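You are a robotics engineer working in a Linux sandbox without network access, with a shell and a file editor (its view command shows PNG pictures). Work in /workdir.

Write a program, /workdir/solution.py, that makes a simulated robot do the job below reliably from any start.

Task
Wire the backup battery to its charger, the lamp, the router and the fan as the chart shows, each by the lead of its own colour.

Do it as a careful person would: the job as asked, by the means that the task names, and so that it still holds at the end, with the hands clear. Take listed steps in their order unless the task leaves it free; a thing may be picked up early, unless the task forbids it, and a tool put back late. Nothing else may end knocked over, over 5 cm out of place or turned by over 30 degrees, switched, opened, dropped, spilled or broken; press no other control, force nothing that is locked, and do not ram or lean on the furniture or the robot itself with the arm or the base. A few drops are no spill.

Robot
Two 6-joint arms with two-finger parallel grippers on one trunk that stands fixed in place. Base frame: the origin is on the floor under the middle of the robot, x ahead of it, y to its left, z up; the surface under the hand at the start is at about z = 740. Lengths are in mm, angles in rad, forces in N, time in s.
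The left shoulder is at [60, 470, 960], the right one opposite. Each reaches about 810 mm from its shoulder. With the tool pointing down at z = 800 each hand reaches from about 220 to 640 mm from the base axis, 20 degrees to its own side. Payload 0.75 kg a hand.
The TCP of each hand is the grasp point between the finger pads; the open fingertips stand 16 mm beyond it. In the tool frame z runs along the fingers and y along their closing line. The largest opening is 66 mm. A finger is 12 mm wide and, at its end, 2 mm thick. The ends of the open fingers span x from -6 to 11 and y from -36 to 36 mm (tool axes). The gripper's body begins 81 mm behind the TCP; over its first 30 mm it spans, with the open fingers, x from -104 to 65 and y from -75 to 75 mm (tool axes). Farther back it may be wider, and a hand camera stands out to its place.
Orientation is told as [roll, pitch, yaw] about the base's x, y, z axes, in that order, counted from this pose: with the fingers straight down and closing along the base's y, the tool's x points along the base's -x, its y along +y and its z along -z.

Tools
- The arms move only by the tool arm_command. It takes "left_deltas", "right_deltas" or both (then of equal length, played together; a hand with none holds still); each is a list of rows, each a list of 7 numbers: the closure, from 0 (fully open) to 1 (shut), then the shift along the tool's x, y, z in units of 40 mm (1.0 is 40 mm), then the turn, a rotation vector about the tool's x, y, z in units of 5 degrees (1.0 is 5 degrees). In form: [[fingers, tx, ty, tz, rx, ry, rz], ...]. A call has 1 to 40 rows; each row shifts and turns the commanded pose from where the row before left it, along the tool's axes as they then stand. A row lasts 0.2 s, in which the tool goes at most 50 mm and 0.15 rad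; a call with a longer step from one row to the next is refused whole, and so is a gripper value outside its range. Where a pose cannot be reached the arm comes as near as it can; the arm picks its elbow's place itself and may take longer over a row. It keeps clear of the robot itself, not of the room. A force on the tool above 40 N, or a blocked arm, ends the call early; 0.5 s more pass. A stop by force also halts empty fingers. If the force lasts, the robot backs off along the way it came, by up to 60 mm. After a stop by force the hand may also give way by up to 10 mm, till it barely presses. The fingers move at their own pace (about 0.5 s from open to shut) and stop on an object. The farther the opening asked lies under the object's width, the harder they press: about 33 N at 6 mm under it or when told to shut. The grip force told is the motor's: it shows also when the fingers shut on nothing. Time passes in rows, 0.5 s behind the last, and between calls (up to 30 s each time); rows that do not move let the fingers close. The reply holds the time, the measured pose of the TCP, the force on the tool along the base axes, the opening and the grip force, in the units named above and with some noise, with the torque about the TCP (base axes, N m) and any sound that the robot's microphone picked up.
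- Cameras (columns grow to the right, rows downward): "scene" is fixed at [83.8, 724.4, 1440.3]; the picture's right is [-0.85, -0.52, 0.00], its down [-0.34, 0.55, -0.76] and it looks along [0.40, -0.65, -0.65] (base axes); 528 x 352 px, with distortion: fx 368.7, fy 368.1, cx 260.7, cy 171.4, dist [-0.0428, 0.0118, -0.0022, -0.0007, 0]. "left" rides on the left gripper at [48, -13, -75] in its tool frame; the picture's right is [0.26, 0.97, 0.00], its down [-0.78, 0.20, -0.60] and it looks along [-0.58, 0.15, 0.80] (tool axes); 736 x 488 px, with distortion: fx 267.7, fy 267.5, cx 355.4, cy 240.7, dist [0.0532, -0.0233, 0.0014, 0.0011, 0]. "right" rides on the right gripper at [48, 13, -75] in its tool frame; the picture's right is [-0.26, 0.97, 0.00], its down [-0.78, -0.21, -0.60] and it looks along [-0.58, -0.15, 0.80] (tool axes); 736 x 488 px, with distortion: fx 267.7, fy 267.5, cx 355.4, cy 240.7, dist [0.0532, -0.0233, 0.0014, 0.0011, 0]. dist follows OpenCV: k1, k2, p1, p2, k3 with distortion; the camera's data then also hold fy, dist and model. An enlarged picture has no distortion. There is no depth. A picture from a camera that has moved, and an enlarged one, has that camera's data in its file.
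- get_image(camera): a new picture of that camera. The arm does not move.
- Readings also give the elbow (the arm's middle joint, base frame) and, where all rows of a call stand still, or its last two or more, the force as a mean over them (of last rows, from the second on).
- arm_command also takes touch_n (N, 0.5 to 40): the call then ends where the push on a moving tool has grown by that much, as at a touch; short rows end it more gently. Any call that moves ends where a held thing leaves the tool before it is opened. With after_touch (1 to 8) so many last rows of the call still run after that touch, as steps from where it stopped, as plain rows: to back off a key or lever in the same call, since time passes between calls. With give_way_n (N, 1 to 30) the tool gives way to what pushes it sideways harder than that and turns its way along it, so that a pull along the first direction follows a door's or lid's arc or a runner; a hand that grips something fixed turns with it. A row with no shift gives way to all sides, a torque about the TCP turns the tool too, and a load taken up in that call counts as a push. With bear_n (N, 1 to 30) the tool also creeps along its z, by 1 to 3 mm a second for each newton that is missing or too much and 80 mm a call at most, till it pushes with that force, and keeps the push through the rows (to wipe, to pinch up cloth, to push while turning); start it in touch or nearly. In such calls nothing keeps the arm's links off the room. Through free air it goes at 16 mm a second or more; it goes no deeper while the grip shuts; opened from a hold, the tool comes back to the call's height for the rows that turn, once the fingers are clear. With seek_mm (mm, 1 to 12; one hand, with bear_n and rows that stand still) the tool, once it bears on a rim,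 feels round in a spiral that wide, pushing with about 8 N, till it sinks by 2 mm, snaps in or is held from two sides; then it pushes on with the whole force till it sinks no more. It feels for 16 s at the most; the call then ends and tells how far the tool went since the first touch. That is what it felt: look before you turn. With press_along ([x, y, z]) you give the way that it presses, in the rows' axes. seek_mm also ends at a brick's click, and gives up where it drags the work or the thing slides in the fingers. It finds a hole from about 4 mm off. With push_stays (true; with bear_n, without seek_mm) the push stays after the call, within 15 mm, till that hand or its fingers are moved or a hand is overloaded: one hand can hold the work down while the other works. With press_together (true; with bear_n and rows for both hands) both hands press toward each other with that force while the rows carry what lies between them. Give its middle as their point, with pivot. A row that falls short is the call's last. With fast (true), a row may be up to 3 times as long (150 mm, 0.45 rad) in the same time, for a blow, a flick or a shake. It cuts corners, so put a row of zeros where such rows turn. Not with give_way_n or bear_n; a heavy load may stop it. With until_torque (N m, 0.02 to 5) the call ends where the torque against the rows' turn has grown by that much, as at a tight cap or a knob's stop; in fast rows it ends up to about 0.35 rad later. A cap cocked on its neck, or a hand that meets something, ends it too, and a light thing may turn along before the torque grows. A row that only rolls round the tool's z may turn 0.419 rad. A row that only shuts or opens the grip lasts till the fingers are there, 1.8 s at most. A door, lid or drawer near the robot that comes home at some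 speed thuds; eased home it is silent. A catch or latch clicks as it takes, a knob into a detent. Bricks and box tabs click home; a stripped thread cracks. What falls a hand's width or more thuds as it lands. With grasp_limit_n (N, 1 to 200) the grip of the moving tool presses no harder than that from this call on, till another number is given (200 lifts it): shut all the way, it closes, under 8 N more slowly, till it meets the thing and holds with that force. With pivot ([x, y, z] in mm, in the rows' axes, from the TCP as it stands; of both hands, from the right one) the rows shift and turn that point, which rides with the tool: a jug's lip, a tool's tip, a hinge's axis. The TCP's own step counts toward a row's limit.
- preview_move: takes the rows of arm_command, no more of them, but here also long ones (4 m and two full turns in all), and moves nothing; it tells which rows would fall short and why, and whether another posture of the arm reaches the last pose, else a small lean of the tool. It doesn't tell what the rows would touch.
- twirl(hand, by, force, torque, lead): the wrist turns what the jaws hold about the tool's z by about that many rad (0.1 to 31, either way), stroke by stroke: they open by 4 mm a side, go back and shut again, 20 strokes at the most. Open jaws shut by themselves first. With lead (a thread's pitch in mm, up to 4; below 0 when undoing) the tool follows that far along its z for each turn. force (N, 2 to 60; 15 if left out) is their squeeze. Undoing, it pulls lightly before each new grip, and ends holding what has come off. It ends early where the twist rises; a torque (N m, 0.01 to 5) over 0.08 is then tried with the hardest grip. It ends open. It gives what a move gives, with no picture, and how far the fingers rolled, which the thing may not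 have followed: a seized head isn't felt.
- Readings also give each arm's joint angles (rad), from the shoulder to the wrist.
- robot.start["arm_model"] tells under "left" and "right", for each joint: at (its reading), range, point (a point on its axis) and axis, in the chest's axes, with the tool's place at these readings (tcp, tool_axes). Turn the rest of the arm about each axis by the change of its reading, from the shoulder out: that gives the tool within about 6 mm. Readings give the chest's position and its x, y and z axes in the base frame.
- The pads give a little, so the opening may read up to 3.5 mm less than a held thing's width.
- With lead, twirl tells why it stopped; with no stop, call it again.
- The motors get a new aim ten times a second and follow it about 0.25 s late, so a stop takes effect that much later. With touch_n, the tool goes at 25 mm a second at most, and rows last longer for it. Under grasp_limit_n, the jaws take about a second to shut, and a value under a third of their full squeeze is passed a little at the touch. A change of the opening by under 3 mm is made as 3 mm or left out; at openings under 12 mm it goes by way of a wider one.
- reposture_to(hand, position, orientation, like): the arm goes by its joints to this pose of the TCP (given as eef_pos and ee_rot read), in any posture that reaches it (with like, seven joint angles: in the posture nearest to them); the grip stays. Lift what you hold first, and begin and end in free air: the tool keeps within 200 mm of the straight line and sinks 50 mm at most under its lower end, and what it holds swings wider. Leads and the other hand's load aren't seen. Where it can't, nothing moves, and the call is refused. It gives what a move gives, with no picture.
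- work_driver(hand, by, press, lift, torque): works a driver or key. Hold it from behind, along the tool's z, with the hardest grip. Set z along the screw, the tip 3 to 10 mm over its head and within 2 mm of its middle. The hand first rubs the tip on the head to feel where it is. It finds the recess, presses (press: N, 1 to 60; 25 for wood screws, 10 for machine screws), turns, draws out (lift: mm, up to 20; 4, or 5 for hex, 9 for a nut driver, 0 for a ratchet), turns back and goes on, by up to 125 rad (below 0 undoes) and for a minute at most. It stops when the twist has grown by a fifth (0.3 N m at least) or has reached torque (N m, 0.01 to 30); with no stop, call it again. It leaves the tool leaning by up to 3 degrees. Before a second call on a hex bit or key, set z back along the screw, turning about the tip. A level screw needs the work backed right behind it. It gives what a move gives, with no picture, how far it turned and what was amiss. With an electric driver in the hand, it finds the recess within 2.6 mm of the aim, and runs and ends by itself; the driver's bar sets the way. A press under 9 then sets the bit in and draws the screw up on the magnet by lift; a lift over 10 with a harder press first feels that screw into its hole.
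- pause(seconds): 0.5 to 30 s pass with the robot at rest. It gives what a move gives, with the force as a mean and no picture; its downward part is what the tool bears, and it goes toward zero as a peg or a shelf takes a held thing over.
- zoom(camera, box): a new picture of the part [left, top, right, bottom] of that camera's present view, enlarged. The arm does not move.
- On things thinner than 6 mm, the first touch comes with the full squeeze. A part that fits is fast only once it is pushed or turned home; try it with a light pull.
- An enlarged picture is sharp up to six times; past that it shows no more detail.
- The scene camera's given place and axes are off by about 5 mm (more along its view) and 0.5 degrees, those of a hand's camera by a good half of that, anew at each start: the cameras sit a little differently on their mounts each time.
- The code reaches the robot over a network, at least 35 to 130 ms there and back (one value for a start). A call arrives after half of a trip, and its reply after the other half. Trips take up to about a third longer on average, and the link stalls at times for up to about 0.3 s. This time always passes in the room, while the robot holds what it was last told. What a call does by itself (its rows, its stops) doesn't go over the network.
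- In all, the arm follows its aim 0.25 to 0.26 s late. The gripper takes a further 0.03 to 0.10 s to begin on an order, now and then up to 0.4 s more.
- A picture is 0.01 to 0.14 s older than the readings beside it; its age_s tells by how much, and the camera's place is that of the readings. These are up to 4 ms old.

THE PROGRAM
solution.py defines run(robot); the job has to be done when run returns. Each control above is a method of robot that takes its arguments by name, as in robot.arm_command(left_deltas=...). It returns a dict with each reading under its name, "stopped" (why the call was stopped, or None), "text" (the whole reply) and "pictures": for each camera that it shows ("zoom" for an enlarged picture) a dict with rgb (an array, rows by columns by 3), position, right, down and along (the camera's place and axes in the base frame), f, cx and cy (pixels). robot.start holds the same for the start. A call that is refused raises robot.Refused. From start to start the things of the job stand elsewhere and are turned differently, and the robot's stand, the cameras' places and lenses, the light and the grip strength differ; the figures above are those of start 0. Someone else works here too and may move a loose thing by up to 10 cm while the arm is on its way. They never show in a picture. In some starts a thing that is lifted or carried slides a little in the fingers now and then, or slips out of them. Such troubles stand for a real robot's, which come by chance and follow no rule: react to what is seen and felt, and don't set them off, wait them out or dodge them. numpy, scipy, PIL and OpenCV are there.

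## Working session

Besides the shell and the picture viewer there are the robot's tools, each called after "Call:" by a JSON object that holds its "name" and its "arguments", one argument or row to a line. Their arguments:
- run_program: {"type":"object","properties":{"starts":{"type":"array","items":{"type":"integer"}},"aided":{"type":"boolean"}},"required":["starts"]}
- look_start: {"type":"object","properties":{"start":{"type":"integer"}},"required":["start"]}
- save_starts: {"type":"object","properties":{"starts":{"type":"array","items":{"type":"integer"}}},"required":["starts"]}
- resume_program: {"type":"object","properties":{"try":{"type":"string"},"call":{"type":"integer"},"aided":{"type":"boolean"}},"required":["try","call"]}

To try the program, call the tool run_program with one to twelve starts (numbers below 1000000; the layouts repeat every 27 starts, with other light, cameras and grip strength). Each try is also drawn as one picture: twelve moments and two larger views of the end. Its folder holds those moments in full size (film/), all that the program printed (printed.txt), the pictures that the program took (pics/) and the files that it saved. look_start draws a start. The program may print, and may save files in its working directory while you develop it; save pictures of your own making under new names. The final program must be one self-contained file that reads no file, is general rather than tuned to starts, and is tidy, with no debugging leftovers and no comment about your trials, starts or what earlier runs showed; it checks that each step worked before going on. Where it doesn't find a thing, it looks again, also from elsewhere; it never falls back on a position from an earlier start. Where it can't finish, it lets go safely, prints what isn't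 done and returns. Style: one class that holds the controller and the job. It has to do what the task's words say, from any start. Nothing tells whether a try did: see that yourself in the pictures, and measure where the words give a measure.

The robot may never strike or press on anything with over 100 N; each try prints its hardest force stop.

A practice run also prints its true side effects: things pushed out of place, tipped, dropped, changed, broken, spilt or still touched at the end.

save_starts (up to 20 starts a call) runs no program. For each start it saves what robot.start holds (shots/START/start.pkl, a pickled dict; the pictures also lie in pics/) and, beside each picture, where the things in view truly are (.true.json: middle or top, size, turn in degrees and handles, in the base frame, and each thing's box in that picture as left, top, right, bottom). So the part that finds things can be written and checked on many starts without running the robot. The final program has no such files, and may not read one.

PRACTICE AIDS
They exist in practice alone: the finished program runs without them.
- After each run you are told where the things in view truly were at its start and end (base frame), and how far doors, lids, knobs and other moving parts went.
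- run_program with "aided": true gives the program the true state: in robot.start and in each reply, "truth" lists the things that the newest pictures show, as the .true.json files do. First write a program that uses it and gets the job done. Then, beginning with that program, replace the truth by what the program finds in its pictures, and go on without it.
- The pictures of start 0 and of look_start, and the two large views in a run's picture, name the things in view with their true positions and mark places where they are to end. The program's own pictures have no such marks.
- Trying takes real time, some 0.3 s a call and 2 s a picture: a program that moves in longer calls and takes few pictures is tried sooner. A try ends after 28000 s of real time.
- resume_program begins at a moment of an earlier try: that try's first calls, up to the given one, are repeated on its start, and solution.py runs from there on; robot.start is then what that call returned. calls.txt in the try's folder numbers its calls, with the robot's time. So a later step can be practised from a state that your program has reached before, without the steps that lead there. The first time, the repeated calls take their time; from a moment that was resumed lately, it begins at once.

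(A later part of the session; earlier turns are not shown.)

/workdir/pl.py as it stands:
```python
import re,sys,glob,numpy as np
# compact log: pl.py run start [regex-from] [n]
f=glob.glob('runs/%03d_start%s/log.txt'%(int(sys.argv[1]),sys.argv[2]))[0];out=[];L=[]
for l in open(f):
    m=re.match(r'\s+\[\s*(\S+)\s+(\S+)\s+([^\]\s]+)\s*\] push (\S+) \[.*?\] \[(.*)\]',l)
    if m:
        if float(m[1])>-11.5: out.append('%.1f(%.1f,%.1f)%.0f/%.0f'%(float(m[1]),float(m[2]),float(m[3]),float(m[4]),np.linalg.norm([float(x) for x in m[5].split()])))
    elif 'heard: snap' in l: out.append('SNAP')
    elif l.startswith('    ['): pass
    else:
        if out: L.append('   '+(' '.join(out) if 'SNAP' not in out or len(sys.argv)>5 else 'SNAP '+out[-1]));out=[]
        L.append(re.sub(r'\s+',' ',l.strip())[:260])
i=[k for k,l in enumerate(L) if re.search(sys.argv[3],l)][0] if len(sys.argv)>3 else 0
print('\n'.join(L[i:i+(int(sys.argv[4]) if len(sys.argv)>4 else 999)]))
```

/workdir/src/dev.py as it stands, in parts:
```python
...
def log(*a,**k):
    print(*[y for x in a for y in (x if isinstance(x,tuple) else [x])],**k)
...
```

Call:
{"name": "run_program", "arguments": {
  "starts": [41,46,47,48,50,52,53,67,74,75,77,78]
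}}

```text
start 41: the program ran to its end; ended at 709 s after 444 calls; force stops 0; side effects: none; picture: runs/028_start41/film.png
truly, at the start (base frame, mm): red lead middle [347.0, 218.0, 743.0]; red plug middle [471.0, 362.0, 746.0], turned -92.0 degrees; red plug middle [451.0, 58.0, 746.0], turned -94.0 degrees; yellow lead middle [348.0, 224.0, 744.0]; yellow plug middle [451.0, 288.0, 746.0], turned -108.0 degrees; yellow plug middle [405.0, 106.0, 746.0], turned -112.0 degrees; white lead middle [306.0, -191.0, 743.0]; white plug middle [360.0, -304.0, 746.0], turned -106.0 degrees; white plug middle [411.0, -121.0, 746.0], turned -106.0 degrees; blue lead middle [287.0, -152.0, 743.0]; blue plug middle [452.0, -275.0, 746.0], turned -75.0 degrees; blue plug middle [372.0, 24.0, 746.0], turned -75.0 degrees
truly, at the end (base frame, mm): red lead middle [405.0, 201.0, 756.0]; red plug middle [501.0, 352.0, 782.0], turned -90.0 degrees; red plug middle [502.0, 80.0, 782.0], turned -89.0 degrees; yellow lead middle [422.0, 124.0, 763.0]; yellow plug middle [502.0, 212.0, 782.0], turned -89.0 degrees; yellow plug middle [503.0, 28.0, 782.0], turned -90.0 degrees; white lead middle [424.0, -123.0, 758.0]; white plug middle [504.0, -210.0, 781.0], turned -90.0 degrees; white plug middle [503.0, -24.0, 782.0], turned -89.0 degrees; blue lead middle [406.0, -173.0, 756.0]; blue plug middle [505.0, -348.0, 782.0], turned -89.0 degrees; blue plug middle [503.0, -75.0, 782.0], turned -91.0 degrees
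All four leads are plugged in.

start 46: the program ran to its end; ended at 612 s after 406 calls; force stops 0; side effects: none; picture: runs/028_start46/film.png
truly, at the start (base frame, mm): red lead middle [304.0, 164.0, 742.0]; red plug middle [447.0, 292.0, 746.0], turned -103.0 degrees; red plug middle [391.0, -12.0, 746.0], turned -105.0 degrees; yellow lead middle [322.0, 170.0, 744.0]; yellow plug middle [351.0, 293.0, 747.0], turned -61.0 degrees; yellow plug middle [439.0, 128.0, 746.0], turned -61.0 degrees; white lead middle [360.0, -190.0, 745.0]; white plug middle [411.0, -301.0, 747.0], turned -107.0 degrees; white plug middle [469.0, -136.0, 746.0], turned -112.0 degrees; blue lead middle [368.0, -240.0, 742.0]; blue plug middle [494.0, -388.0, 746.0], turned -86.0 degrees; blue plug middle [473.0, -79.0, 746.0], turned -85.0 degrees
truly, at the end (base frame, mm): red lead middle [395.0, 213.0, 754.0]; red plug middle [504.0, 362.0, 782.0], turned -86.0 degrees; red plug middle [522.0, 90.0, 782.0], turned -86.0 degrees; yellow lead middle [438.0, 126.0, 768.0]; yellow plug middle [513.0, 222.0, 782.0], turned -87.0 degrees; yellow plug middle [525.0, 39.0, 782.0], turned -86.0 degrees; white lead middle [453.0, -111.0, 768.0]; white plug middle [541.0, -199.0, 782.0], turned -86.0 degrees; white plug middle [529.0, -13.0, 782.0], turned -87.0 degrees; blue lead middle [419.0, -206.0, 754.0]; blue plug middle [549.0, -337.0, 782.0], turned -87.0 degrees; blue plug middle [532.0, -65.0, 782.0], turned -86.0 degrees
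All four leads are plugged in.

start 47: the program ran to its end; ended at 723 s after 465 calls; force stops 1, the hardest at 40 N; side effects: none; picture: runs/028_start47/film.png
truly, at the start (base frame, mm): red lead middle [272.0, 326.0, 743.0]; red plug middle [354.0, 501.0, 746.0], turned -78.0 degrees; red plug middle [416.0, 198.0, 747.0], turned -79.0 degrees; yellow lead middle [367.0, 228.0, 743.0]; yellow plug middle [460.0, 312.0, 746.0], turned -97.0 degrees; yellow plug middle [438.0, 124.0, 746.0], turned -97.0 degrees; white lead middle [345.0, -105.0, 744.0]; white plug middle [446.0, -174.0, 746.0], turned -74.0 degrees; white plug middle [408.0, -6.0, 747.0], turned -85.0 degrees; blue lead middle [341.0, -77.0, 743.0]; blue plug middle [432.0, -252.0, 746.0], turned -106.0 degrees; blue plug middle [480.0, 53.0, 746.0], turned -98.0 degrees
truly, at the end (base frame, mm): red lead middle [376.0, 315.0, 756.0]; red plug middle [476.0, 467.0, 782.0], turned -83.0 degrees; red plug middle [509.0, 197.0, 782.0], turned -83.0 degrees; yellow lead middle [423.0, 228.0, 765.0]; yellow plug middle [493.0, 328.0, 782.0], turned -83.0 degrees; yellow plug middle [515.0, 145.0, 782.0], turned -83.0 degrees; white lead middle [453.0, -15.0, 764.0]; white plug middle [544.0, -91.0, 782.0], turned -83.0 degrees; white plug middle [521.0, 94.0, 782.0], turned -83.0 degrees; blue lead middle [442.0, -71.0, 760.0]; blue plug middle [560.0, -228.0, 782.0], turned -84.0 degrees; blue plug middle [527.0, 42.0, 782.0], turned -83.0 degrees
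   >> t=682 stopped in row 3 (left hand): the force on the tool passed
All four leads are plugged in.

start 48: the program ran to its end; ended at 1240 s after 796 calls; force stops 3, the hardest at 53 N; side effects: none; picture: runs/028_start48/film.png
truly, at the start (base frame, mm): red lead middle [242.0, 109.0, 742.0]; red plug middle [365.0, 258.0, 746.0], turned -93.0 degrees; red plug middle [348.0, -52.0, 746.0], turned -93.0 degrees; yellow lead middle [304.0, 158.0, 743.0]; yellow plug middle [426.0, 192.0, 746.0], turned -124.0 degrees; yellow plug middle [320.0, 33.0, 746.0], turned -124.0 degrees; white lead middle [297.0, -253.0, 744.0]; white plug middle [390.0, -339.0, 746.0], turned -86.0 degrees; white plug middle [371.0, -164.0, 747.0], turned -95.0 degrees; blue lead middle [324.0, -256.0, 743.0]; blue plug middle [429.0, -416.0, 746.0], turned -95.0 degrees; blue plug middle [448.0, -108.0, 746.0], turned -93.0 degrees
truly, at the end (base frame, mm): red lead middle [397.0, 196.0, 755.0]; red plug middle [499.0, 338.0, 782.0], turned -93.0 degrees; red plug middle [484.0, 56.0, 776.0], turned -64.0 degrees; yellow lead middle [409.0, 109.0, 765.0]; yellow plug middle [494.0, 198.0, 782.0], turned -92.0 degrees; yellow plug middle [487.0, 14.0, 781.0], turned -92.0 degrees; white lead middle [406.0, -127.0, 763.0]; white plug middle [478.0, -224.0, 782.0], turned -93.0 degrees; white plug middle [485.0, -38.0, 782.0], turned -91.0 degrees; blue lead middle [388.0, -193.0, 758.0]; blue plug middle [473.0, -362.0, 782.0], turned -92.0 degrees; blue plug middle [483.0, -90.0, 782.0], turned -92.0 degrees
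>> miss 2 namespace(home=False, inside=np.True_, firm=np.False_)
The red lead: the fingers missed their grip.
The blue lead: something lies under the fingers.
   >> t=662 stopped in row 12 (right hand): the force on the tool pass
The blue lead: stopped in row 12 (right hand): the force on the tool p
The blue lead: something lies under the fingers.
The blue lead: its cord lies where no hand can take it.
The blue lead: something lies under the fingers.
The blue lead: something lies under the fingers.
   >> t=800 heard: pop
   >> t=866 stopped in row 3 (left hand): the held thing left the tool
>> pushed 2 namespace(home=False, inside=np.True_, firm=np.False_)
The battery CHARGE socket: the plug does not go home.
   >> t=1106 stopped in row 2 (left hand): the force on the tool passe
   >> t=1107 stopped in row 3 (left hand): the force on the tool passe
>> pushed 2 namespace(home=False, inside=np.True_, firm=np.False_)
The battery CHARGE socket: the plug does not go home.
The red lead: no loose plug is to be seen.
Not plugged in: battery CHARGE.

start 50: the program ran to its end; ended at 801 s after 531 calls; force stops 1, the hardest at 40 N; side effects: none; picture: runs/028_start50/film.png
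truly, at the start (base frame, mm): red lead middle [329.0, 109.0, 744.0]; red plug middle [476.0, 219.0, 746.0], turned -110.0 degrees; red plug middle [400.0, -80.0, 747.0], turned -113.0 degrees; yellow lead middle [392.0, 216.0, 743.0]; yellow plug middle [501.0, 281.0, 746.0], turned -108.0 degrees; yellow plug middle [442.0, 100.0, 746.0], turned -108.0 degrees; white lead middle [368.0, -245.0, 744.0]; white plug middle [413.0, -362.0, 746.0], turned -110.0 degrees; white plug middle [478.0, -183.0, 746.0], turned -109.0 degrees; blue lead middle [361.0, -170.0, 742.0]; blue plug middle [479.0, -325.0, 746.0], turned -93.0 degrees; blue plug middle [476.0, -15.0, 746.0], turned -90.0 degrees; wiring chart middle [815.0, -184.0, 873.0], turned -97.0 degrees
truly, at the end (base frame, mm): red lead middle [411.0, 156.0, 754.0]; red plug middle [535.0, 288.0, 782.0], turned -91.0 degrees; red plug middle [528.0, 16.0, 782.0], turned -91.0 degrees; yellow lead middle [446.0, 55.0, 770.0]; yellow plug middle [531.0, 148.0, 782.0], turned -92.0 degrees; yellow plug middle [527.0, -36.0, 782.0], turned -92.0 degrees; white lead middle [442.0, -179.0, 765.0]; white plug middle [521.0, -274.0, 782.0], turned -91.0 degrees; white plug middle [525.0, -88.0, 782.0], turned -91.0 degrees; blue lead middle [399.0, -274.0, 756.0]; blue plug middle [517.0, -411.0, 782.0], turned -92.0 degrees; blue plug middle [524.0, -140.0, 781.0], turned -91.0 degrees
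>> miss 2 namespace(home=False, inside=np.False_, firm=np.False_)
>> miss 3 namespace(home=False, inside=np.False_, firm=np.False_)
>> miss 3 namespace(home=False, inside=np.False_, firm=np.False_)
   >> t=359 stopped in row 3 (left hand): the force on the tool passed
All four leads are plugged in.

start 52: the program ran to its end; ended at 951 s after 580 calls; force stops 4, the hardest at 40 N; side effects: none; picture: runs/028_start52/film.png
truly, at the start (base frame, mm): red lead middle [314.0, 173.0, 742.0]; red plug middle [451.0, 309.0, 746.0], turned -98.0 degrees; red plug middle [405.0, 3.0, 746.0], turned -98.0 degrees; yellow lead middle [432.0, 191.0, 743.0]; yellow plug middle [530.0, 270.0, 746.0], turned -100.0 degrees; yellow plug middle [496.0, 83.0, 746.0], turned -100.0 degrees; white lead middle [323.0, -228.0, 743.0]; white plug middle [440.0, -275.0, 746.0], turned -63.0 degrees; white plug middle [353.0, -106.0, 746.0], turned -63.0 degrees; blue lead middle [311.0, -222.0, 742.0]; blue plug middle [442.0, -364.0, 746.0], turned -84.0 degrees; blue plug middle [410.0, -56.0, 746.0], turned -84.0 degrees
truly, at the end (base frame, mm): red lead middle [437.0, 140.0, 762.0]; red plug middle [567.0, 273.0, 782.0], turned -96.0 degrees; red plug middle [543.0, 2.0, 782.0], turned -95.0 degrees; yellow lead middle [461.0, 52.0, 765.0]; yellow plug middle [555.0, 133.0, 782.0], turned -95.0 degrees; yellow plug middle [533.0, -47.0, 776.0], turned -105.0 degrees; white lead middle [445.0, -187.0, 766.0]; white plug middle [518.0, -287.0, 782.0], turned -95.0 degrees; white plug middle [534.0, -102.0, 782.0], turned -95.0 degrees; blue lead middle [398.0, -276.0, 756.0]; blue plug middle [506.0, -424.0, 782.0], turned -95.0 degrees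; blue plug middle [530.0, -153.0, 782.0], turned -95.0 degrees
   >> t=214 stopped in row 2 (left hand): the force on the tool passed
The yellow lead: another lead is caught in the fingers.
   >> t=335 stopped in row 3 (left hand): the force on the tool passed
   >> t=336 stopped in row 3 (left hand): the force on the tool passed
   >> t=339 stopped in row 2 (left hand): the force on the tool passed
>> miss 3 namespace(home=False, inside=np.True_, firm=np.True_)
The yellow lead: the fingers missed their grip.
The battery LAMP socket: the fingers missed their grip.
The battery LAMP socket: the fingers missed their grip.
The battery LAMP socket: the fingers missed their grip.
The battery LAMP socket: the fingers missed their grip.
Not plugged in: battery LAMP.

start 53: the program ran to its end; ended at 698 s after 445 calls; force stops 0; side effects: none; picture: runs/028_start53/film.png
truly, at the start (base frame, mm): red lead middle [308.0, 280.0, 742.0]; red plug middle [473.0, 380.0, 746.0], turned -112.0 degrees; red plug middle [357.0, 93.0, 746.0], turned -112.0 degrees; yellow lead middle [384.0, 209.0, 743.0]; yellow plug middle [452.0, 315.0, 746.0], turned -81.0 degrees; yellow plug middle [480.0, 127.0, 746.0], turned -81.0 degrees; white lead middle [338.0, -290.0, 743.0]; white plug middle [451.0, -344.0, 746.0], turned -66.0 degrees; white plug middle [375.0, -170.0, 746.0], turned -66.0 degrees; blue lead middle [319.0, -273.0, 742.0]; blue plug middle [424.0, -435.0, 746.0], turned -94.0 degrees; blue plug middle [444.0, -126.0, 746.0], turned -94.0 degrees
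truly, at the end (base frame, mm): red lead middle [407.0, 204.0, 752.0]; red plug middle [531.0, 339.0, 782.0], turned -93.0 degrees; red plug middle [518.0, 67.0, 781.0], turned -92.0 degrees; yellow lead middle [437.0, 109.0, 769.0]; yellow plug middle [524.0, 199.0, 781.0], turned -94.0 degrees; yellow plug middle [516.0, 15.0, 782.0], turned -93.0 degrees; white lead middle [427.0, -126.0, 768.0]; white plug middle [505.0, -222.0, 781.0], turned -93.0 degrees; white plug middle [513.0, -37.0, 782.0], turned -93.0 degrees; blue lead middle [384.0, -222.0, 755.0]; blue plug middle [498.0, -360.0, 782.0], turned -92.0 degrees; blue plug middle [511.0, -89.0, 781.0], turned -93.0 degrees
The white lead: its cord lies where no hand can take it.
All four leads are plugged in.

start 67: the program ran to its end; ended at 704 s after 453 calls; force stops 2, the hardest at 40 N; side effects: none; picture: runs/028_start67/film.png
truly, at the start (base frame, mm): red lead middle [292.0, 230.0, 743.0]; red plug middle [397.0, 392.0, 746.0], turned -86.0 degrees; red plug middle [418.0, 83.0, 747.0], turned -86.0 degrees; yellow lead middle [365.0, 141.0, 743.0]; yellow plug middle [374.0, 267.0, 746.0], turned -53.0 degrees; yellow plug middle [488.0, 115.0, 746.0], turned -53.0 degrees; white lead middle [413.0, -268.0, 744.0]; white plug middle [503.0, -359.0, 746.0], turned -89.0 degrees; white plug middle [489.0, -169.0, 746.0], turned -87.0 degrees; blue lead middle [302.0, -179.0, 741.0]; blue plug middle [477.0, -260.0, 746.0], turned -63.0 degrees; blue plug middle [330.0, 11.0, 746.0], turned -62.0 degrees
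truly, at the end (base frame, mm): red lead middle [398.0, 195.0, 752.0]; red plug middle [499.0, 345.0, 782.0], turned -84.0 degrees; red plug middle [529.0, 74.0, 781.0], turned -83.0 degrees; yellow lead middle [446.0, 106.0, 763.0]; yellow plug middle [515.0, 206.0, 782.0], turned -83.0 degrees; yellow plug middle [535.0, 23.0, 782.0], turned -84.0 degrees; white lead middle [471.0, -130.0, 766.0]; white plug middle [562.0, -214.0, 781.0], turned -83.0 degrees; white plug middle [541.0, -29.0, 782.0], turned -83.0 degrees; blue lead middle [442.0, -228.0, 755.0]; blue plug middle [578.0, -351.0, 782.0], turned -83.0 degrees; blue plug middle [547.0, -80.0, 782.0], turned -84.0 degrees
   >> t=520 stopped in row 3 (right hand): the force on the tool passe
   >> t=523 stopped in row 2 (right hand): the force on the tool passe
All four leads are plugged in.

start 74: the program ran to its end; ended at 714 s after 461 calls; force stops 0; side effects: none; picture: runs/028_start74/film.png
truly, at the start (base frame, mm): red lead middle [272.0, 326.0, 743.0]; red plug middle [354.0, 501.0, 746.0], turned -78.0 degrees; red plug middle [416.0, 198.0, 747.0], turned -79.0 degrees; yellow lead middle [367.0, 228.0, 743.0]; yellow plug middle [460.0, 313.0, 746.0], turned -97.0 degrees; yellow plug middle [438.0, 124.0, 746.0], turned -97.0 degrees; white lead middle [345.0, -105.0, 744.0]; white plug middle [446.0, -174.0, 746.0], turned -74.0 degrees; white plug middle [408.0, -5.0, 747.0], turned -84.0 degrees; blue lead middle [342.0, -77.0, 743.0]; blue plug middle [432.0, -252.0, 746.0], turned -106.0 degrees; blue plug middle [480.0, 53.0, 746.0], turned -98.0 degrees
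truly, at the end (base frame, mm): red lead middle [375.0, 316.0, 756.0]; red plug middle [476.0, 467.0, 782.0], turned -83.0 degrees; red plug middle [509.0, 197.0, 782.0], turned -83.0 degrees; yellow lead middle [423.0, 228.0, 765.0]; yellow plug middle [493.0, 328.0, 782.0], turned -83.0 degrees; yellow plug middle [515.0, 146.0, 782.0], turned -83.0 degrees; white lead middle [452.0, -11.0, 766.0]; white plug middle [544.0, -91.0, 781.0], turned -83.0 degrees; white plug middle [521.0, 94.0, 782.0], turned -83.0 degrees; blue lead middle [444.0, -84.0, 759.0]; blue plug middle [560.0, -228.0, 782.0], turned -83.0 degrees; blue plug middle [527.0, 42.0, 782.0], turned -83.0 degrees
All four leads are plugged in.

start 75: the program ran to its end; ended at 1184 s after 783 calls; force stops 3, the hardest at 40 N; side effects: none; picture: runs/028_start75/film.png
truly, at the start (base frame, mm): red lead middle [242.0, 109.0, 742.0]; red plug middle [365.0, 258.0, 746.0], turned -93.0 degrees; red plug middle [348.0, -52.0, 746.0], turned -93.0 degrees; yellow lead middle [304.0, 158.0, 743.0]; yellow plug middle [426.0, 192.0, 746.0], turned -124.0 degrees; yellow plug middle [320.0, 33.0, 746.0], turned -124.0 degrees; white lead middle [297.0, -253.0, 744.0]; white plug middle [390.0, -339.0, 746.0], turned -86.0 degrees; white plug middle [371.0, -164.0, 747.0], turned -95.0 degrees; blue lead middle [324.0, -256.0, 743.0]; blue plug middle [429.0, -416.0, 746.0], turned -95.0 degrees; blue plug middle [448.0, -108.0, 746.0], turned -93.0 degrees
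truly, at the end (base frame, mm): red lead middle [398.0, 205.0, 761.0]; red plug middle [499.0, 338.0, 782.0], turned -92.0 degrees; red plug middle [489.0, 66.0, 782.0], turned -92.0 degrees; yellow lead middle [409.0, 110.0, 766.0]; yellow plug middle [494.0, 198.0, 782.0], turned -92.0 degrees; yellow plug middle [487.0, 14.0, 781.0], turned -92.0 degrees; white lead middle [403.0, -127.0, 753.0]; white plug middle [478.0, -224.0, 782.0], turned -93.0 degrees; white plug middle [479.0, -37.0, 773.0], turned -98.0 degrees; blue lead middle [389.0, -197.0, 749.0]; blue plug middle [473.0, -362.0, 781.0], turned -91.0 degrees; blue plug middle [481.0, -104.0, 746.0], turned -158.0 degrees
The blue lead: its cord lies where no hand can take it.
The blue lead: its cord lies where no hand can take it.
The blue lead: its cord lies where no hand can take it.
The blue lead: its cord lies where no hand can take it.
The blue lead: its cord lies where no hand can take it.
   >> t=659 stopped in row 11 (right hand): the force on the tool pass
The blue lead: stopped in row 11 (right hand): the force on the tool p
The blue lead: its cord lies where no hand can take it.
The blue lead: its cord lies where no hand can take it.
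The blue lead: its cord lies where no hand can take it.
The blue lead: its cord lies where no hand can take it.
The blue lead: its cord lies where no hand can take it.
   >> t=759 stopped in row 8 (right hand): the force on the tool passe
The blue lead: stopped in row 8 (right hand): the force on the tool pa
The blue lead: something lies under the fingers.
   >> t=820 stopped in row 13 (right hand): the force on the tool pass
The blue lead: stopped in row 13 (right hand): the force on the tool p
   >> t=859 heard: pop
The battery ROUTER socket: the fingers missed their grip.
The blue lead: its cord lies where no hand can take it.
The blue lead: its cord lies where no hand can take it.
The blue lead: its cord lies where no hand can take it.
The blue lead: its cord lies where no hand can take it.
The blue lead: its cord lies where no hand can take it.
The blue lead: its cord lies where no hand can take it.
The blue lead: its cord lies where no hand can take it.
The blue lead: its cord lies where no hand can take it.
The battery ROUTER socket: the fingers missed their grip.
The blue lead: its cord lies where no hand can take it.
The blue lead: its cord lies where no hand can take it.
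The blue lead: its cord lies where no hand can take it.
The blue lead: its cord lies where no hand can take it.
The blue lead: its cord lies where no hand can take it.
The blue lead: its cord lies where no hand can take it.
The blue lead: its cord lies where no hand can take it.
The blue lead: its cord lies where no hand can take it.
The battery ROUTER socket: the fingers missed their grip.
Not plugged in: battery ROUTER, battery FAN.

start 77: the program ran to its end; ended at 864 s after 560 calls; force stops 9, the hardest at 40 N; side effects: none; picture: runs/028_start77/film.png
truly, at the start (base frame, mm): red lead middle [329.0, 109.0, 744.0]; red plug middle [476.0, 219.0, 746.0], turned -110.0 degrees; red plug middle [400.0, -80.0, 747.0], turned -113.0 degrees; yellow lead middle [392.0, 216.0, 743.0]; yellow plug middle [501.0, 281.0, 746.0], turned -108.0 degrees; yellow plug middle [442.0, 100.0, 746.0], turned -108.0 degrees; white lead middle [368.0, -245.0, 744.0]; white plug middle [413.0, -362.0, 746.0], turned -110.0 degrees; white plug middle [478.0, -183.0, 746.0], turned -109.0 degrees; blue lead middle [361.0, -170.0, 742.0]; blue plug middle [479.0, -325.0, 746.0], turned -93.0 degrees; blue plug middle [476.0, -15.0, 746.0], turned -90.0 degrees
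truly, at the end (base frame, mm): red lead middle [411.0, 156.0, 755.0]; red plug middle [535.0, 288.0, 782.0], turned -92.0 degrees; red plug middle [528.0, 16.0, 782.0], turned -91.0 degrees; yellow lead middle [445.0, 56.0, 768.0]; yellow plug middle [531.0, 148.0, 781.0], turned -93.0 degrees; yellow plug middle [527.0, -35.0, 782.0], turned -93.0 degrees; white lead middle [442.0, -179.0, 766.0]; white plug middle [520.0, -274.0, 781.0], turned -91.0 degrees; white plug middle [525.0, -88.0, 782.0], turned -91.0 degrees; blue lead middle [399.0, -274.0, 757.0]; blue plug middle [517.0, -412.0, 782.0], turned -92.0 degrees; blue plug middle [524.0, -140.0, 782.0], turned -91.0 degrees
   >> t=138 stopped in row 5 (right hand): the force on the tool passe
   >> t=284 stopped in row 3 (left hand): the force on the tool passed
   >> t=285 stopped in row 3 (left hand): the force on the tool passed
>> miss 3 namespace(home=False, inside=np.True_, firm=np.True_)
   >> t=333 stopped in row 3 (right hand): the force on the tool passe
   >> t=336 stopped in row 2 (right hand): the force on the tool passe
>> pushed 3 namespace(home=False, inside=np.False_, firm=np.True_)
The yellow lead: the plug does not go home.
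   >> t=767 stopped in row 3 (right hand): the force on the tool passe
   >> t=771 stopped in row 2 (right hand): the force on the tool passe
   >> t=773 stopped in row 4 (right hand): the force on the tool passe
>> pushed 3 namespace(home=False, inside=np.False_, firm=np.True_)
The battery LAMP socket: the plug does not go home.
   >> t=840 stopped in row 2 (right hand): the force on the tool passe
>> pushed 3 namespace(home=True, inside=np.True_, firm=np.False_)
All four leads are plugged in.

start 78: the program ran to its end; ended at 800 s after 499 calls; force stops 7, the hardest at 46 N; side effects: none; picture: runs/028_start78/film.png
truly, at the start (base frame, mm): red lead middle [259.0, 172.0, 742.0]; red plug middle [328.0, 352.0, 746.0], turned -74.0 degrees; red plug middle [412.0, 54.0, 746.0], turned -74.0 degrees; yellow lead middle [314.0, 250.0, 743.0]; yellow plug middle [419.0, 319.0, 746.0], turned -105.0 degrees; yellow plug middle [368.0, 136.0, 746.0], turned -105.0 degrees; white lead middle [267.0, -170.0, 743.0]; white plug middle [320.0, -288.0, 746.0], turned -111.0 degrees; white plug middle [368.0, -115.0, 746.0], turned -116.0 degrees; blue lead middle [262.0, -181.0, 742.0]; blue plug middle [330.0, -366.0, 746.0], turned -112.0 degrees; blue plug middle [416.0, -69.0, 746.0], turned -103.0 degrees
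truly, at the end (base frame, mm): red lead middle [384.0, 225.0, 755.0]; red plug middle [516.0, 349.0, 782.0], turned -96.0 degrees; red plug middle [486.0, 78.0, 782.0], turned -96.0 degrees; yellow lead middle [407.0, 126.0, 768.0]; yellow plug middle [501.0, 210.0, 781.0], turned -97.0 degrees; yellow plug middle [480.0, 27.0, 781.0], turned -96.0 degrees; white lead middle [383.0, -108.0, 768.0]; white plug middle [454.0, -210.0, 781.0], turned -96.0 degrees; white plug middle [475.0, -25.0, 782.0], turned -96.0 degrees; blue lead middle [335.0, -195.0, 754.0]; blue plug middle [439.0, -347.0, 782.0], turned -97.0 degrees; blue plug middle [469.0, -76.0, 781.0], turned -97.0 degrees
   >> t=175 stopped in row 5 (left hand): the force on the tool passed
The red lead: stopped in row 5 (left hand): the force on the tool pass
>> miss 3 namespace(home=False, inside=np.False_, firm=np.False_)
   >> t=782 stopped in row 2 (left hand): the force on the tool passed
   >> t=784 stopped in row 2 (left hand): the force on the tool passed
   >> t=785 stopped in row 2 (left hand): the force on the tool passed
   >> t=786 stopped in row 3 (left hand): the force on the tool passed
   >> t=787 stopped in row 3 (left hand): the force on the tool passed
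   >> t=788 stopped in row 3 (left hand): the force on the tool passed
>> pushed 0 namespace(home=False, inside=np.True_, firm=np.True_)
All four leads are plugged in.
```

```bash
cd /workdir && sed -i 's/\[:260\]/[:200]/' pl.py; f() { grep -v -E '^(hover|down|cross|>> t=.*force on)' | cut -c1-420; }; echo 48; python pl.py 28 48 '== 2' 17 1 | f; echo 52; python pl.py 28 52 '== 3' 24 1 | f; echo 77; python pl.py 28 77 '== 3' 27 1 | f; python pl.py 28 77 'seen 4' 99 1 | f | grep -E -A4 '^boot'; echo 78; python pl.py 28 78 '== 0' 18 1 | f;  python pl.py 28 78 | grep 'seen 0'
```

```text
48
== 2 red left t 77.4 [358.39 -53.85 746.03] [ 1. -0.06 -0.01] 0.55 8.5 [ 1.25 0.87 1.1 2.54 -1.03 -1.68]
grip 11.5 28.2
held [-12.28 -0.82 22.45] change [ 0.19 -0.82 0.24] [ 1. 0.01 -0. ] 0.93
entry 0.2 0.0 [ 1.01 0.64 1.56 2.44 -0.73 -1.7 ]
held [-12.18 -0.77 22.45] change [-0.08 0.05 -0.05] [1. 0. 0.] 0.96
ring [ 0.63 2.02 -1.28] 1.0 0.78
   -11.2(0.5,-0.8)2/13 -11.2(0.5,-0.8)2/16 -10.3(0.2,-0.2)4/6 -10.3(0.1,-0.2)4/18 -10.2(0.1,-0.3)6/23 -10.2(0.2,-0.3)8/18 -8.2(-0.3,1.1)11/21 -7.5(-0.6,0.6)11/26 -7.2(-0.6,0.3)12/27 -6.8(-0.5,-0.4)14/23 -6.5(-0.4,-0.3)16/26 -5.7(-0.3,-0.2)18/29 -3.8(-0.3,0.4)20/31 -1.3(-0.3,1.5)20/32 1.2(-0.3,2.5)19/34 3.1(-0.4,2.9)19/34
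>> miss 2 namespace(home=False, inside=np.True_, firm=np.False_)
seen 2 0.97 6.2
seen 2 0.96 6.2
seen 2 0.96 6.2
boot left [-0.88 0. 0.48] 0.0 [ 1.03 0.64 1.58 2.51 -0.74 -1.72] [ 0.64 -0.44 2.33]
grip 0.0 20.3
The red lead: the fingers missed their grip.
52
== 3 yellow left t 275.4 [515.07 79.19 746.53] [ 0.98 -0.21 -0.01] 0.55 11.9 [ 0.83 0.7 1.43 -0.55 0.62 1.01]
grip 11.5 31.3
held [-10.54 0.51 20.85] change [-2.13 0.51 0.69] [ 1. 0.01 -0.02] 0.93
entry 3.2 -0.5 [ 0.93 0.85 1.26 -0.39 0.33 1.29]
held [-10.18 0.45 20.4 ] change [-0.54 -0.06 0.19] [ 1. 0. -0.01] 0.98
ring [ 0.35 0.7 -0.38] 0.94 0.72
   -11.4(-1.7,0.1)1/5 -11.2(-1.2,-0.1)2/6 -10.0(-0.1,0.1)2/16 -9.5(-0.1,-0.1)2/26 -9.4(-0.5,-0.5)4/27 -9.1(-0.4,-0.5)6/27 -8.3(-0.2,-0.3)8/18 -7.8(-0.5,-0.3)10/25 -7.4(-0.6,-0.2)12/24 -6.6(-1.1,-1.0)14/35 -6.3(-1.0,-1.1)15/35
   -6.2(-0.8,-1.3)17/7
   -5.4(-1.4,-1.9)22/3 -4.3(-1.6,-2.0)27/24 -4.2(-1.7,-2.0)28/38
   -4.5(-1.2,-1.9)30/13
>> miss 3 namespace(home=False, inside=np.True_, firm=np.True_)
seen 3 0.97 6.8
seen 3 0.94 5.5
boot right [-0.88 0. 0.48] 0.19999999999999996 [ 0.94 0.73 1.42 -0.56 0.65 1.48] [3.18 3.56 2.4 ]
grip 0.0 24.5
The yellow lead: the fingers missed their grip.
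== 1 yellow left t 385.3 [503.38 177.04 746.09] [ 0.95 0.32 -0.02] 0.55 9.2 [ 0.8 0.62 1.59 2.43 -0.81 -1.55]
77
== 3 yellow left t 219.5 [457.01 98.28 747.36] [ 0.95 -0.31 -0. ] 0.55 10.1 [ 0.88 0.54 1.74 2.48 -0.47 -2.04]
grip 11.5 32.8
held [-9.23 3.25 21.61] change [-2.84 3.25 -0.64] [ 1. 0. -0.01] 0.91
entry 2.1 -0.4 [ 0.97 0.82 1.26 2.6 -0.48 -1.67]
held [-8.78 3.16 21.05] change [-0.68 -0.09 0.24] [ 1. 0. -0.01] 0.95
ring [ 1.23 -2.08 -1.25] 0.96 0.74
   -11.5(-0.6,0.1)0/18 -11.3(-0.4,-0.1)1/17 -10.2(-0.1,-0.3)2/20 -9.9(-0.4,-0.3)3/20 -9.4(-0.2,0.0)5/17 -9.0(-0.1,0.1)7/21 -7.9(0.0,0.3)9/24 -6.9(-0.4,-0.5)10/26 -6.8(-0.5,-0.6)11/32 -6.9(-0.5,-0.6)13/25 -6.2(-0.5,-0.9)16/33 -6.1(-0.6,-0.9)17/30 -5.6(-0.7,-0.8)20/30 -5.4(-0.7,-0.7)22/29
   -5.1(-0.7,-0.8)24/7
   -4.6(-0.4,-0.7)29/6
>> miss 3 namespace(home=False, inside=np.True_, firm=np.True_)
seen 3 0.97 5.7
seen 3 0.96 5.6
boot right [-0.88 0. 0.48] 0.19999999999999996 [ 0.96 0.72 1.42 -0.54 0.62 1.41] [-0.5 1.65 -1.14]
grip 5.6 32.8
   -8.6(0.3,-1.9)0/20 -8.7(0.5,-2.1)2/20 -8.6(0.8,-2.4)5/23 -8.4(0.9,-2.5)7/9 -8.4(1.0,-2.5)9/18 -8.4(1.0,-2.5)12/17 -8.3(1.0,-2.5)14/29 -8.2(2.2,-2.5)16/16 -8.3(2.1,-2.5)19/26 -8.1(2.0,-2.5)21/24 -8.1(2.1,-2.5)23/27 -8.1(2.3,-2.3)26/33 -8.0(2.5,-1.9)28/30 -7.9(2.8,-1.5)30/36
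   -7.8(2.7,-2.0)33/2 -7.9(3.8,-0.7)38/39
   -8.0(3.4,-0.8)40/1
>> pushed 3 namespace(home=False, inside=np.False_, firm=np.True_)
The yellow lead: the plug does not go home.
== 1 yellow left t 355.0 [484.22 181.04 746.71] [ 0.96 0.27 -0.01] 0.55 2.7 [ 0.82 0.57 1.69 -0.74 0.76 1.61]
boot right [-0.88 0. 0.48] 0.19999999999999996 [ 0.96 0.72 1.42 -0.54 0.62 1.41] [-0.03 1.59 0.57]
grip 6.0 33.2
   -7.6(0.2,-2.3)0/19 -7.7(0.2,-2.3)2/20 -7.7(0.2,-2.4)5/12 -7.6(0.3,-2.4)7/20 -7.5(0.3,-2.4)9/22 -7.5(0.5,-2.4)12/25 -7.5(0.4,-2.5)14/30 -7.5(0.6,-2.5)16/25 -7.4(0.7,-2.4)19/22 -7.2(0.7,-2.3)21/28 -7.1(1.0,-2.1)23/36
   -7.3(0.8,-2.4)26/2 -7.0(1.5,-2.2)31/34 -6.9(2.1,-1.7)33/35 -6.8(2.5,-1.6)36/40
   -7.0(1.9,-1.7)38/1
--
boot right [-0.88 0. 0.48] 0.19999999999999996 [ 0.96 0.72 1.42 -0.54 0.62 1.41] [-0.35 0.01 0.34]
grip 6.2 33.3
   -6.9(0.5,0.0)0/13 -6.9(0.9,-0.2)2/22 -6.9(0.8,-0.4)4/19 -6.9(0.9,-0.5)7/10 -6.6(1.0,-0.7)9/11 -6.7(1.2,-0.7)12/19 -6.7(1.2,-0.8)14/26 -6.6(1.3,-0.7)16/33 -6.6(1.3,-0.7)19/29 SNAP -3.3(-0.1,0.2)21/26 -3.1(-0.1,0.3)19/38
>> pushed 3 namespace(home=True, inside=np.True_, firm=np.False_)
seen 2 0.99 0.5
78
== 0 red left t 150.5 [334.64 360.72 746.69] [ 0.97 0.25 -0.01] 0.55 1.3 [ 0.75 0.04 2.63 1.87 -0.48 -0.98]
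The red lead: stopped in row 5 (left hand): the force on the tool passed its limit at 42 N (the readings are from after the stop); the commanded pose is now the measured one.
== 0 red left t 191.3 [333.84 360.92 746.59] [ 0.97 0.26 -0.01] 0.35 6.8 [ 0.61 0.03 2.54 2.47 -0.43 -1.67]
grip 11.9 22.8
held [-12.26 2.63 19.06] change [-0.8 2.63 -1.33] [ 1. -0. -0.03] 0.93
entry 1.0 0.1 [ 0.39 0.28 2.18 2.61 -0.39 -2.41]
held [-12.14 2.69 18.87] change [-0.18 0.06 0.12] [ 1. 0. -0.] 0.92
ring [-1.89 2.19 1.43] 1.0 0.36
   -10.3(-0.0,-0.2)0/11 -9.0(-0.1,-0.5)0/12 -8.7(0.3,-0.3)1/11 -6.7(0.8,0.1)3/16 -5.8(1.0,0.1)3/19 -5.4(1.0,0.1)5/18 -4.0(0.9,0.0)6/21 -3.5(0.9,0.3)7/19 SNAP -1.7(0.9,0.2)9/18 -0.6(1.1,0.1)9/28
== 1 yellow left t 273.1 [427.84 318.46 746.89] [ 0.82 -0.57 0. ] 0.65 6.8 [ 0.27 0.19 2.45 -1.02 -0.24 0.73]
seen 0 0.97 2.0
seen 0 0.96 2.1
seen 0 1.0 1.2
```

```bash
cd /workdir && cat > pz.py <<'E'
import re,glob,sys,numpy as np
np.set_printoptions(precision=2,suppress=True,linewidth=200)
P=[]
for f in sorted(glob.glob('runs/0%s_*/log.txt'%sys.argv[1])):
    cur=None;snap=False
    for l in open(f):
        m=re.match(r'== (\d) \w+ (\w+)',l)
        if m:k=int(m[1]);hand=m[2]
        m=re.match(r'entry \S+ (\S+) \[(.*)\]',l)
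        if m: cur=dict(f=f[5:-8],k=k,hand=hand,roll=float(m[1]),q=np.array(m[2].split(),float),rows=[],snap=None);P.append(cur);snap=False
        if l.startswith(('boot','seen')): cur=None
        if 'heard: snap' in l and cur: cur['snap']=len(cur['rows'])
        m=re.match(r'\s+\[\s*(\S+)\s+(\S+)\s+([^\]\s]+)\s*\] push (\S+)',l)
        if m and cur:
            x,y,z,p=map(float,m.groups());c,s=np.cos(cur['roll']),np.sin(cur['roll']);cur['rows'].append((x,(c*y+s*z)*(1 if hand=='left' else -1),-s*y+c*z,p))
P=[p for p in P if p['rows']]
for p in P:p['rows']=np.array(p['rows'])
S=[p for p in P if p['snap'] and p['snap']<len(p['rows'])]
print(len(P),len(S),'push at snap',np.percentile([p['rows'][p['snap'],3] for p in S],[10,50,75,90,97]))
def st(n,A):A=np.array(A);print(n,len(A),A.mean(0),A.std(0))
st('free',[p['rows'][p['rows'][:,0]<-11.5][-1] for p in P])
for a,b in((-11,-9.5),(-9.5,-8),(-8,-6),(-6,-4)): st('x %s'%a,[r for p in S for r in p['rows'][:p['snap']] if a<r[0]<=b])
for a,b in((0,10),(10,14),(14,18),(18,40)):
    T=[p for p in S if a<p['rows'][p['snap'],3]<=b]
    if T: st('before %d'%a,[p['rows'][p['snap']-1] for p in T]);st('  after',[p['rows'][-1] for p in T])
for p in P:
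    if not p['snap']: print(p['f'],p['k'],p['hand'],p['roll'],p['q'][1:3],'free',p['rows'][p['rows'][:,0]<-11.5][-1,1:3],'end',p['rows'][-1])
A=np.array([[1,p['q'][1],abs(p['roll']),p['rows'][p['rows'][:,0]<-11.5][-1,2],p['rows'][p['rows'][:,0]<-7][-1,2],p['rows'][p['snap'],3]] for p in S])
print(np.corrcoef(A[:,1:].T)[-1])
E
python pz.py '2[1-46-8]'
```

```text
502 487 push at snap [ 8.2  13.2  16.3  18.74 20.44]
free 502 [-12.35   0.04  -0.06   0.02] [0.6  0.45 0.45 0.14]
x -11 1009 [-10.2   -0.28  -0.37   1.57] [0.43 0.45 0.45 1.95]
x -9.5 937 [-8.85 -0.27 -0.39  3.33] [0.43 0.41 0.51 2.54]
x -8 1267 [-6.95 -0.14  0.01  7.4 ] [0.56 0.3  0.44 3.27]
x -6 1027 [-5.17 -0.08 -0.09 10.55] [0.56 0.31 0.42 3.7 ]
before 0 105 [-3.85 -0.04  0.2   7.7 ] [0.84 0.28 0.32 1.33]
  after 105 [-1.28 -0.07  0.18  8.32] [0.73 0.3  0.32 1.51]
before 10 187 [-3.77 -0.08  0.14 11.5 ] [0.97 0.3  0.39 1.3 ]
  after 187 [-1.19 -0.13  0.14 12.36] [0.74 0.32 0.35 1.28]
before 14 135 [-3.89 -0.07  0.07 14.99] [1.14 0.34 0.38 1.4 ]
  after 135 [-0.96 -0.08  0.13 15.8 ] [0.87 0.35 0.41 1.39]
before 18 60 [-3.96 -0.17 -0.02 18.82] [0.78 0.37 0.47 1.84]
  after 60 [-0.66 -0.16  0.27 19.48] [1.05 0.44 0.69 1.86]
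021_start10 3 left -0.2 [0.66 1.51] free [ 0.18 -0.64] end [-9.6  -0.17 -0.25 10.  ]
021_start11 0 left 0.2 [0.28 2.27] free [-0.11  0.36] end [ 3.3  -0.47  2.   18.4 ]
023_start23 4 right 0.1 [0.65 1.56] free [-0.34  0.7 ] end [-9.99 -0.7  -0.75 10.1 ]
024_start25 3 left -0.4 [0.86 1.19] free [0.15 0.14] end [-3.93  0.01 -0.94 33.5 ]
024_start26 5 right 0.1 [0.62 1.61] free [ 0.07 -0.93] end [-9.19 -0.79 -0.96 11.1 ]
026_start33 1 left -0.6 [0.29 2.57] free [-0.49 -0.4 ] end [-9.83  1.16 -1.43 10.7 ]
027_start35 1 left -0.6 [0.34 2.44] free [-0.05  0.28] end [-9.46  0.32 -1.12 11.3 ]
027_start35 1 left -0.6 [0.34 2.43] free [ 0.09 -0.2 ] end [-9.91  0.28 -1.22 11.7 ]
028_start48 2 left 0.0 [0.64 1.56] free [ 0.87 -1.1 ] end [ 3.09 -0.41  2.92 18.6 ]
028_start50 2 right 0.4 [0.8  1.32] free [ 0.51 -0.66] end [-9.14 -0.2  -0.45 11.5 ]
028_start50 3 left -0.4 [0.82 1.26] free [ 0.44 -0.05] end [-9.42 -0.39 -0.73 12.  ]
028_start50 3 left -0.4 [0.82 1.26] free [-0.25  0.06] end [-9.45 -0.56 -0.7  10.2 ]
028_start52 3 left -0.5 [0.85 1.26] free [-1.63 -0.82] end [-4.46 -0.15 -2.19 30.2 ]
028_start77 3 left -0.4 [0.82 1.26] free [0.22 0.19] end [-4.59 -0.12 -0.76 28.7 ]
028_start78 3 left -0.2 [0.62 1.62] free [-0.37  0.32] end [-9.35  0.29 -0.59 10.1 ]
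[ 0.07  0.06 -0.04 -0.17  1.  ]
```

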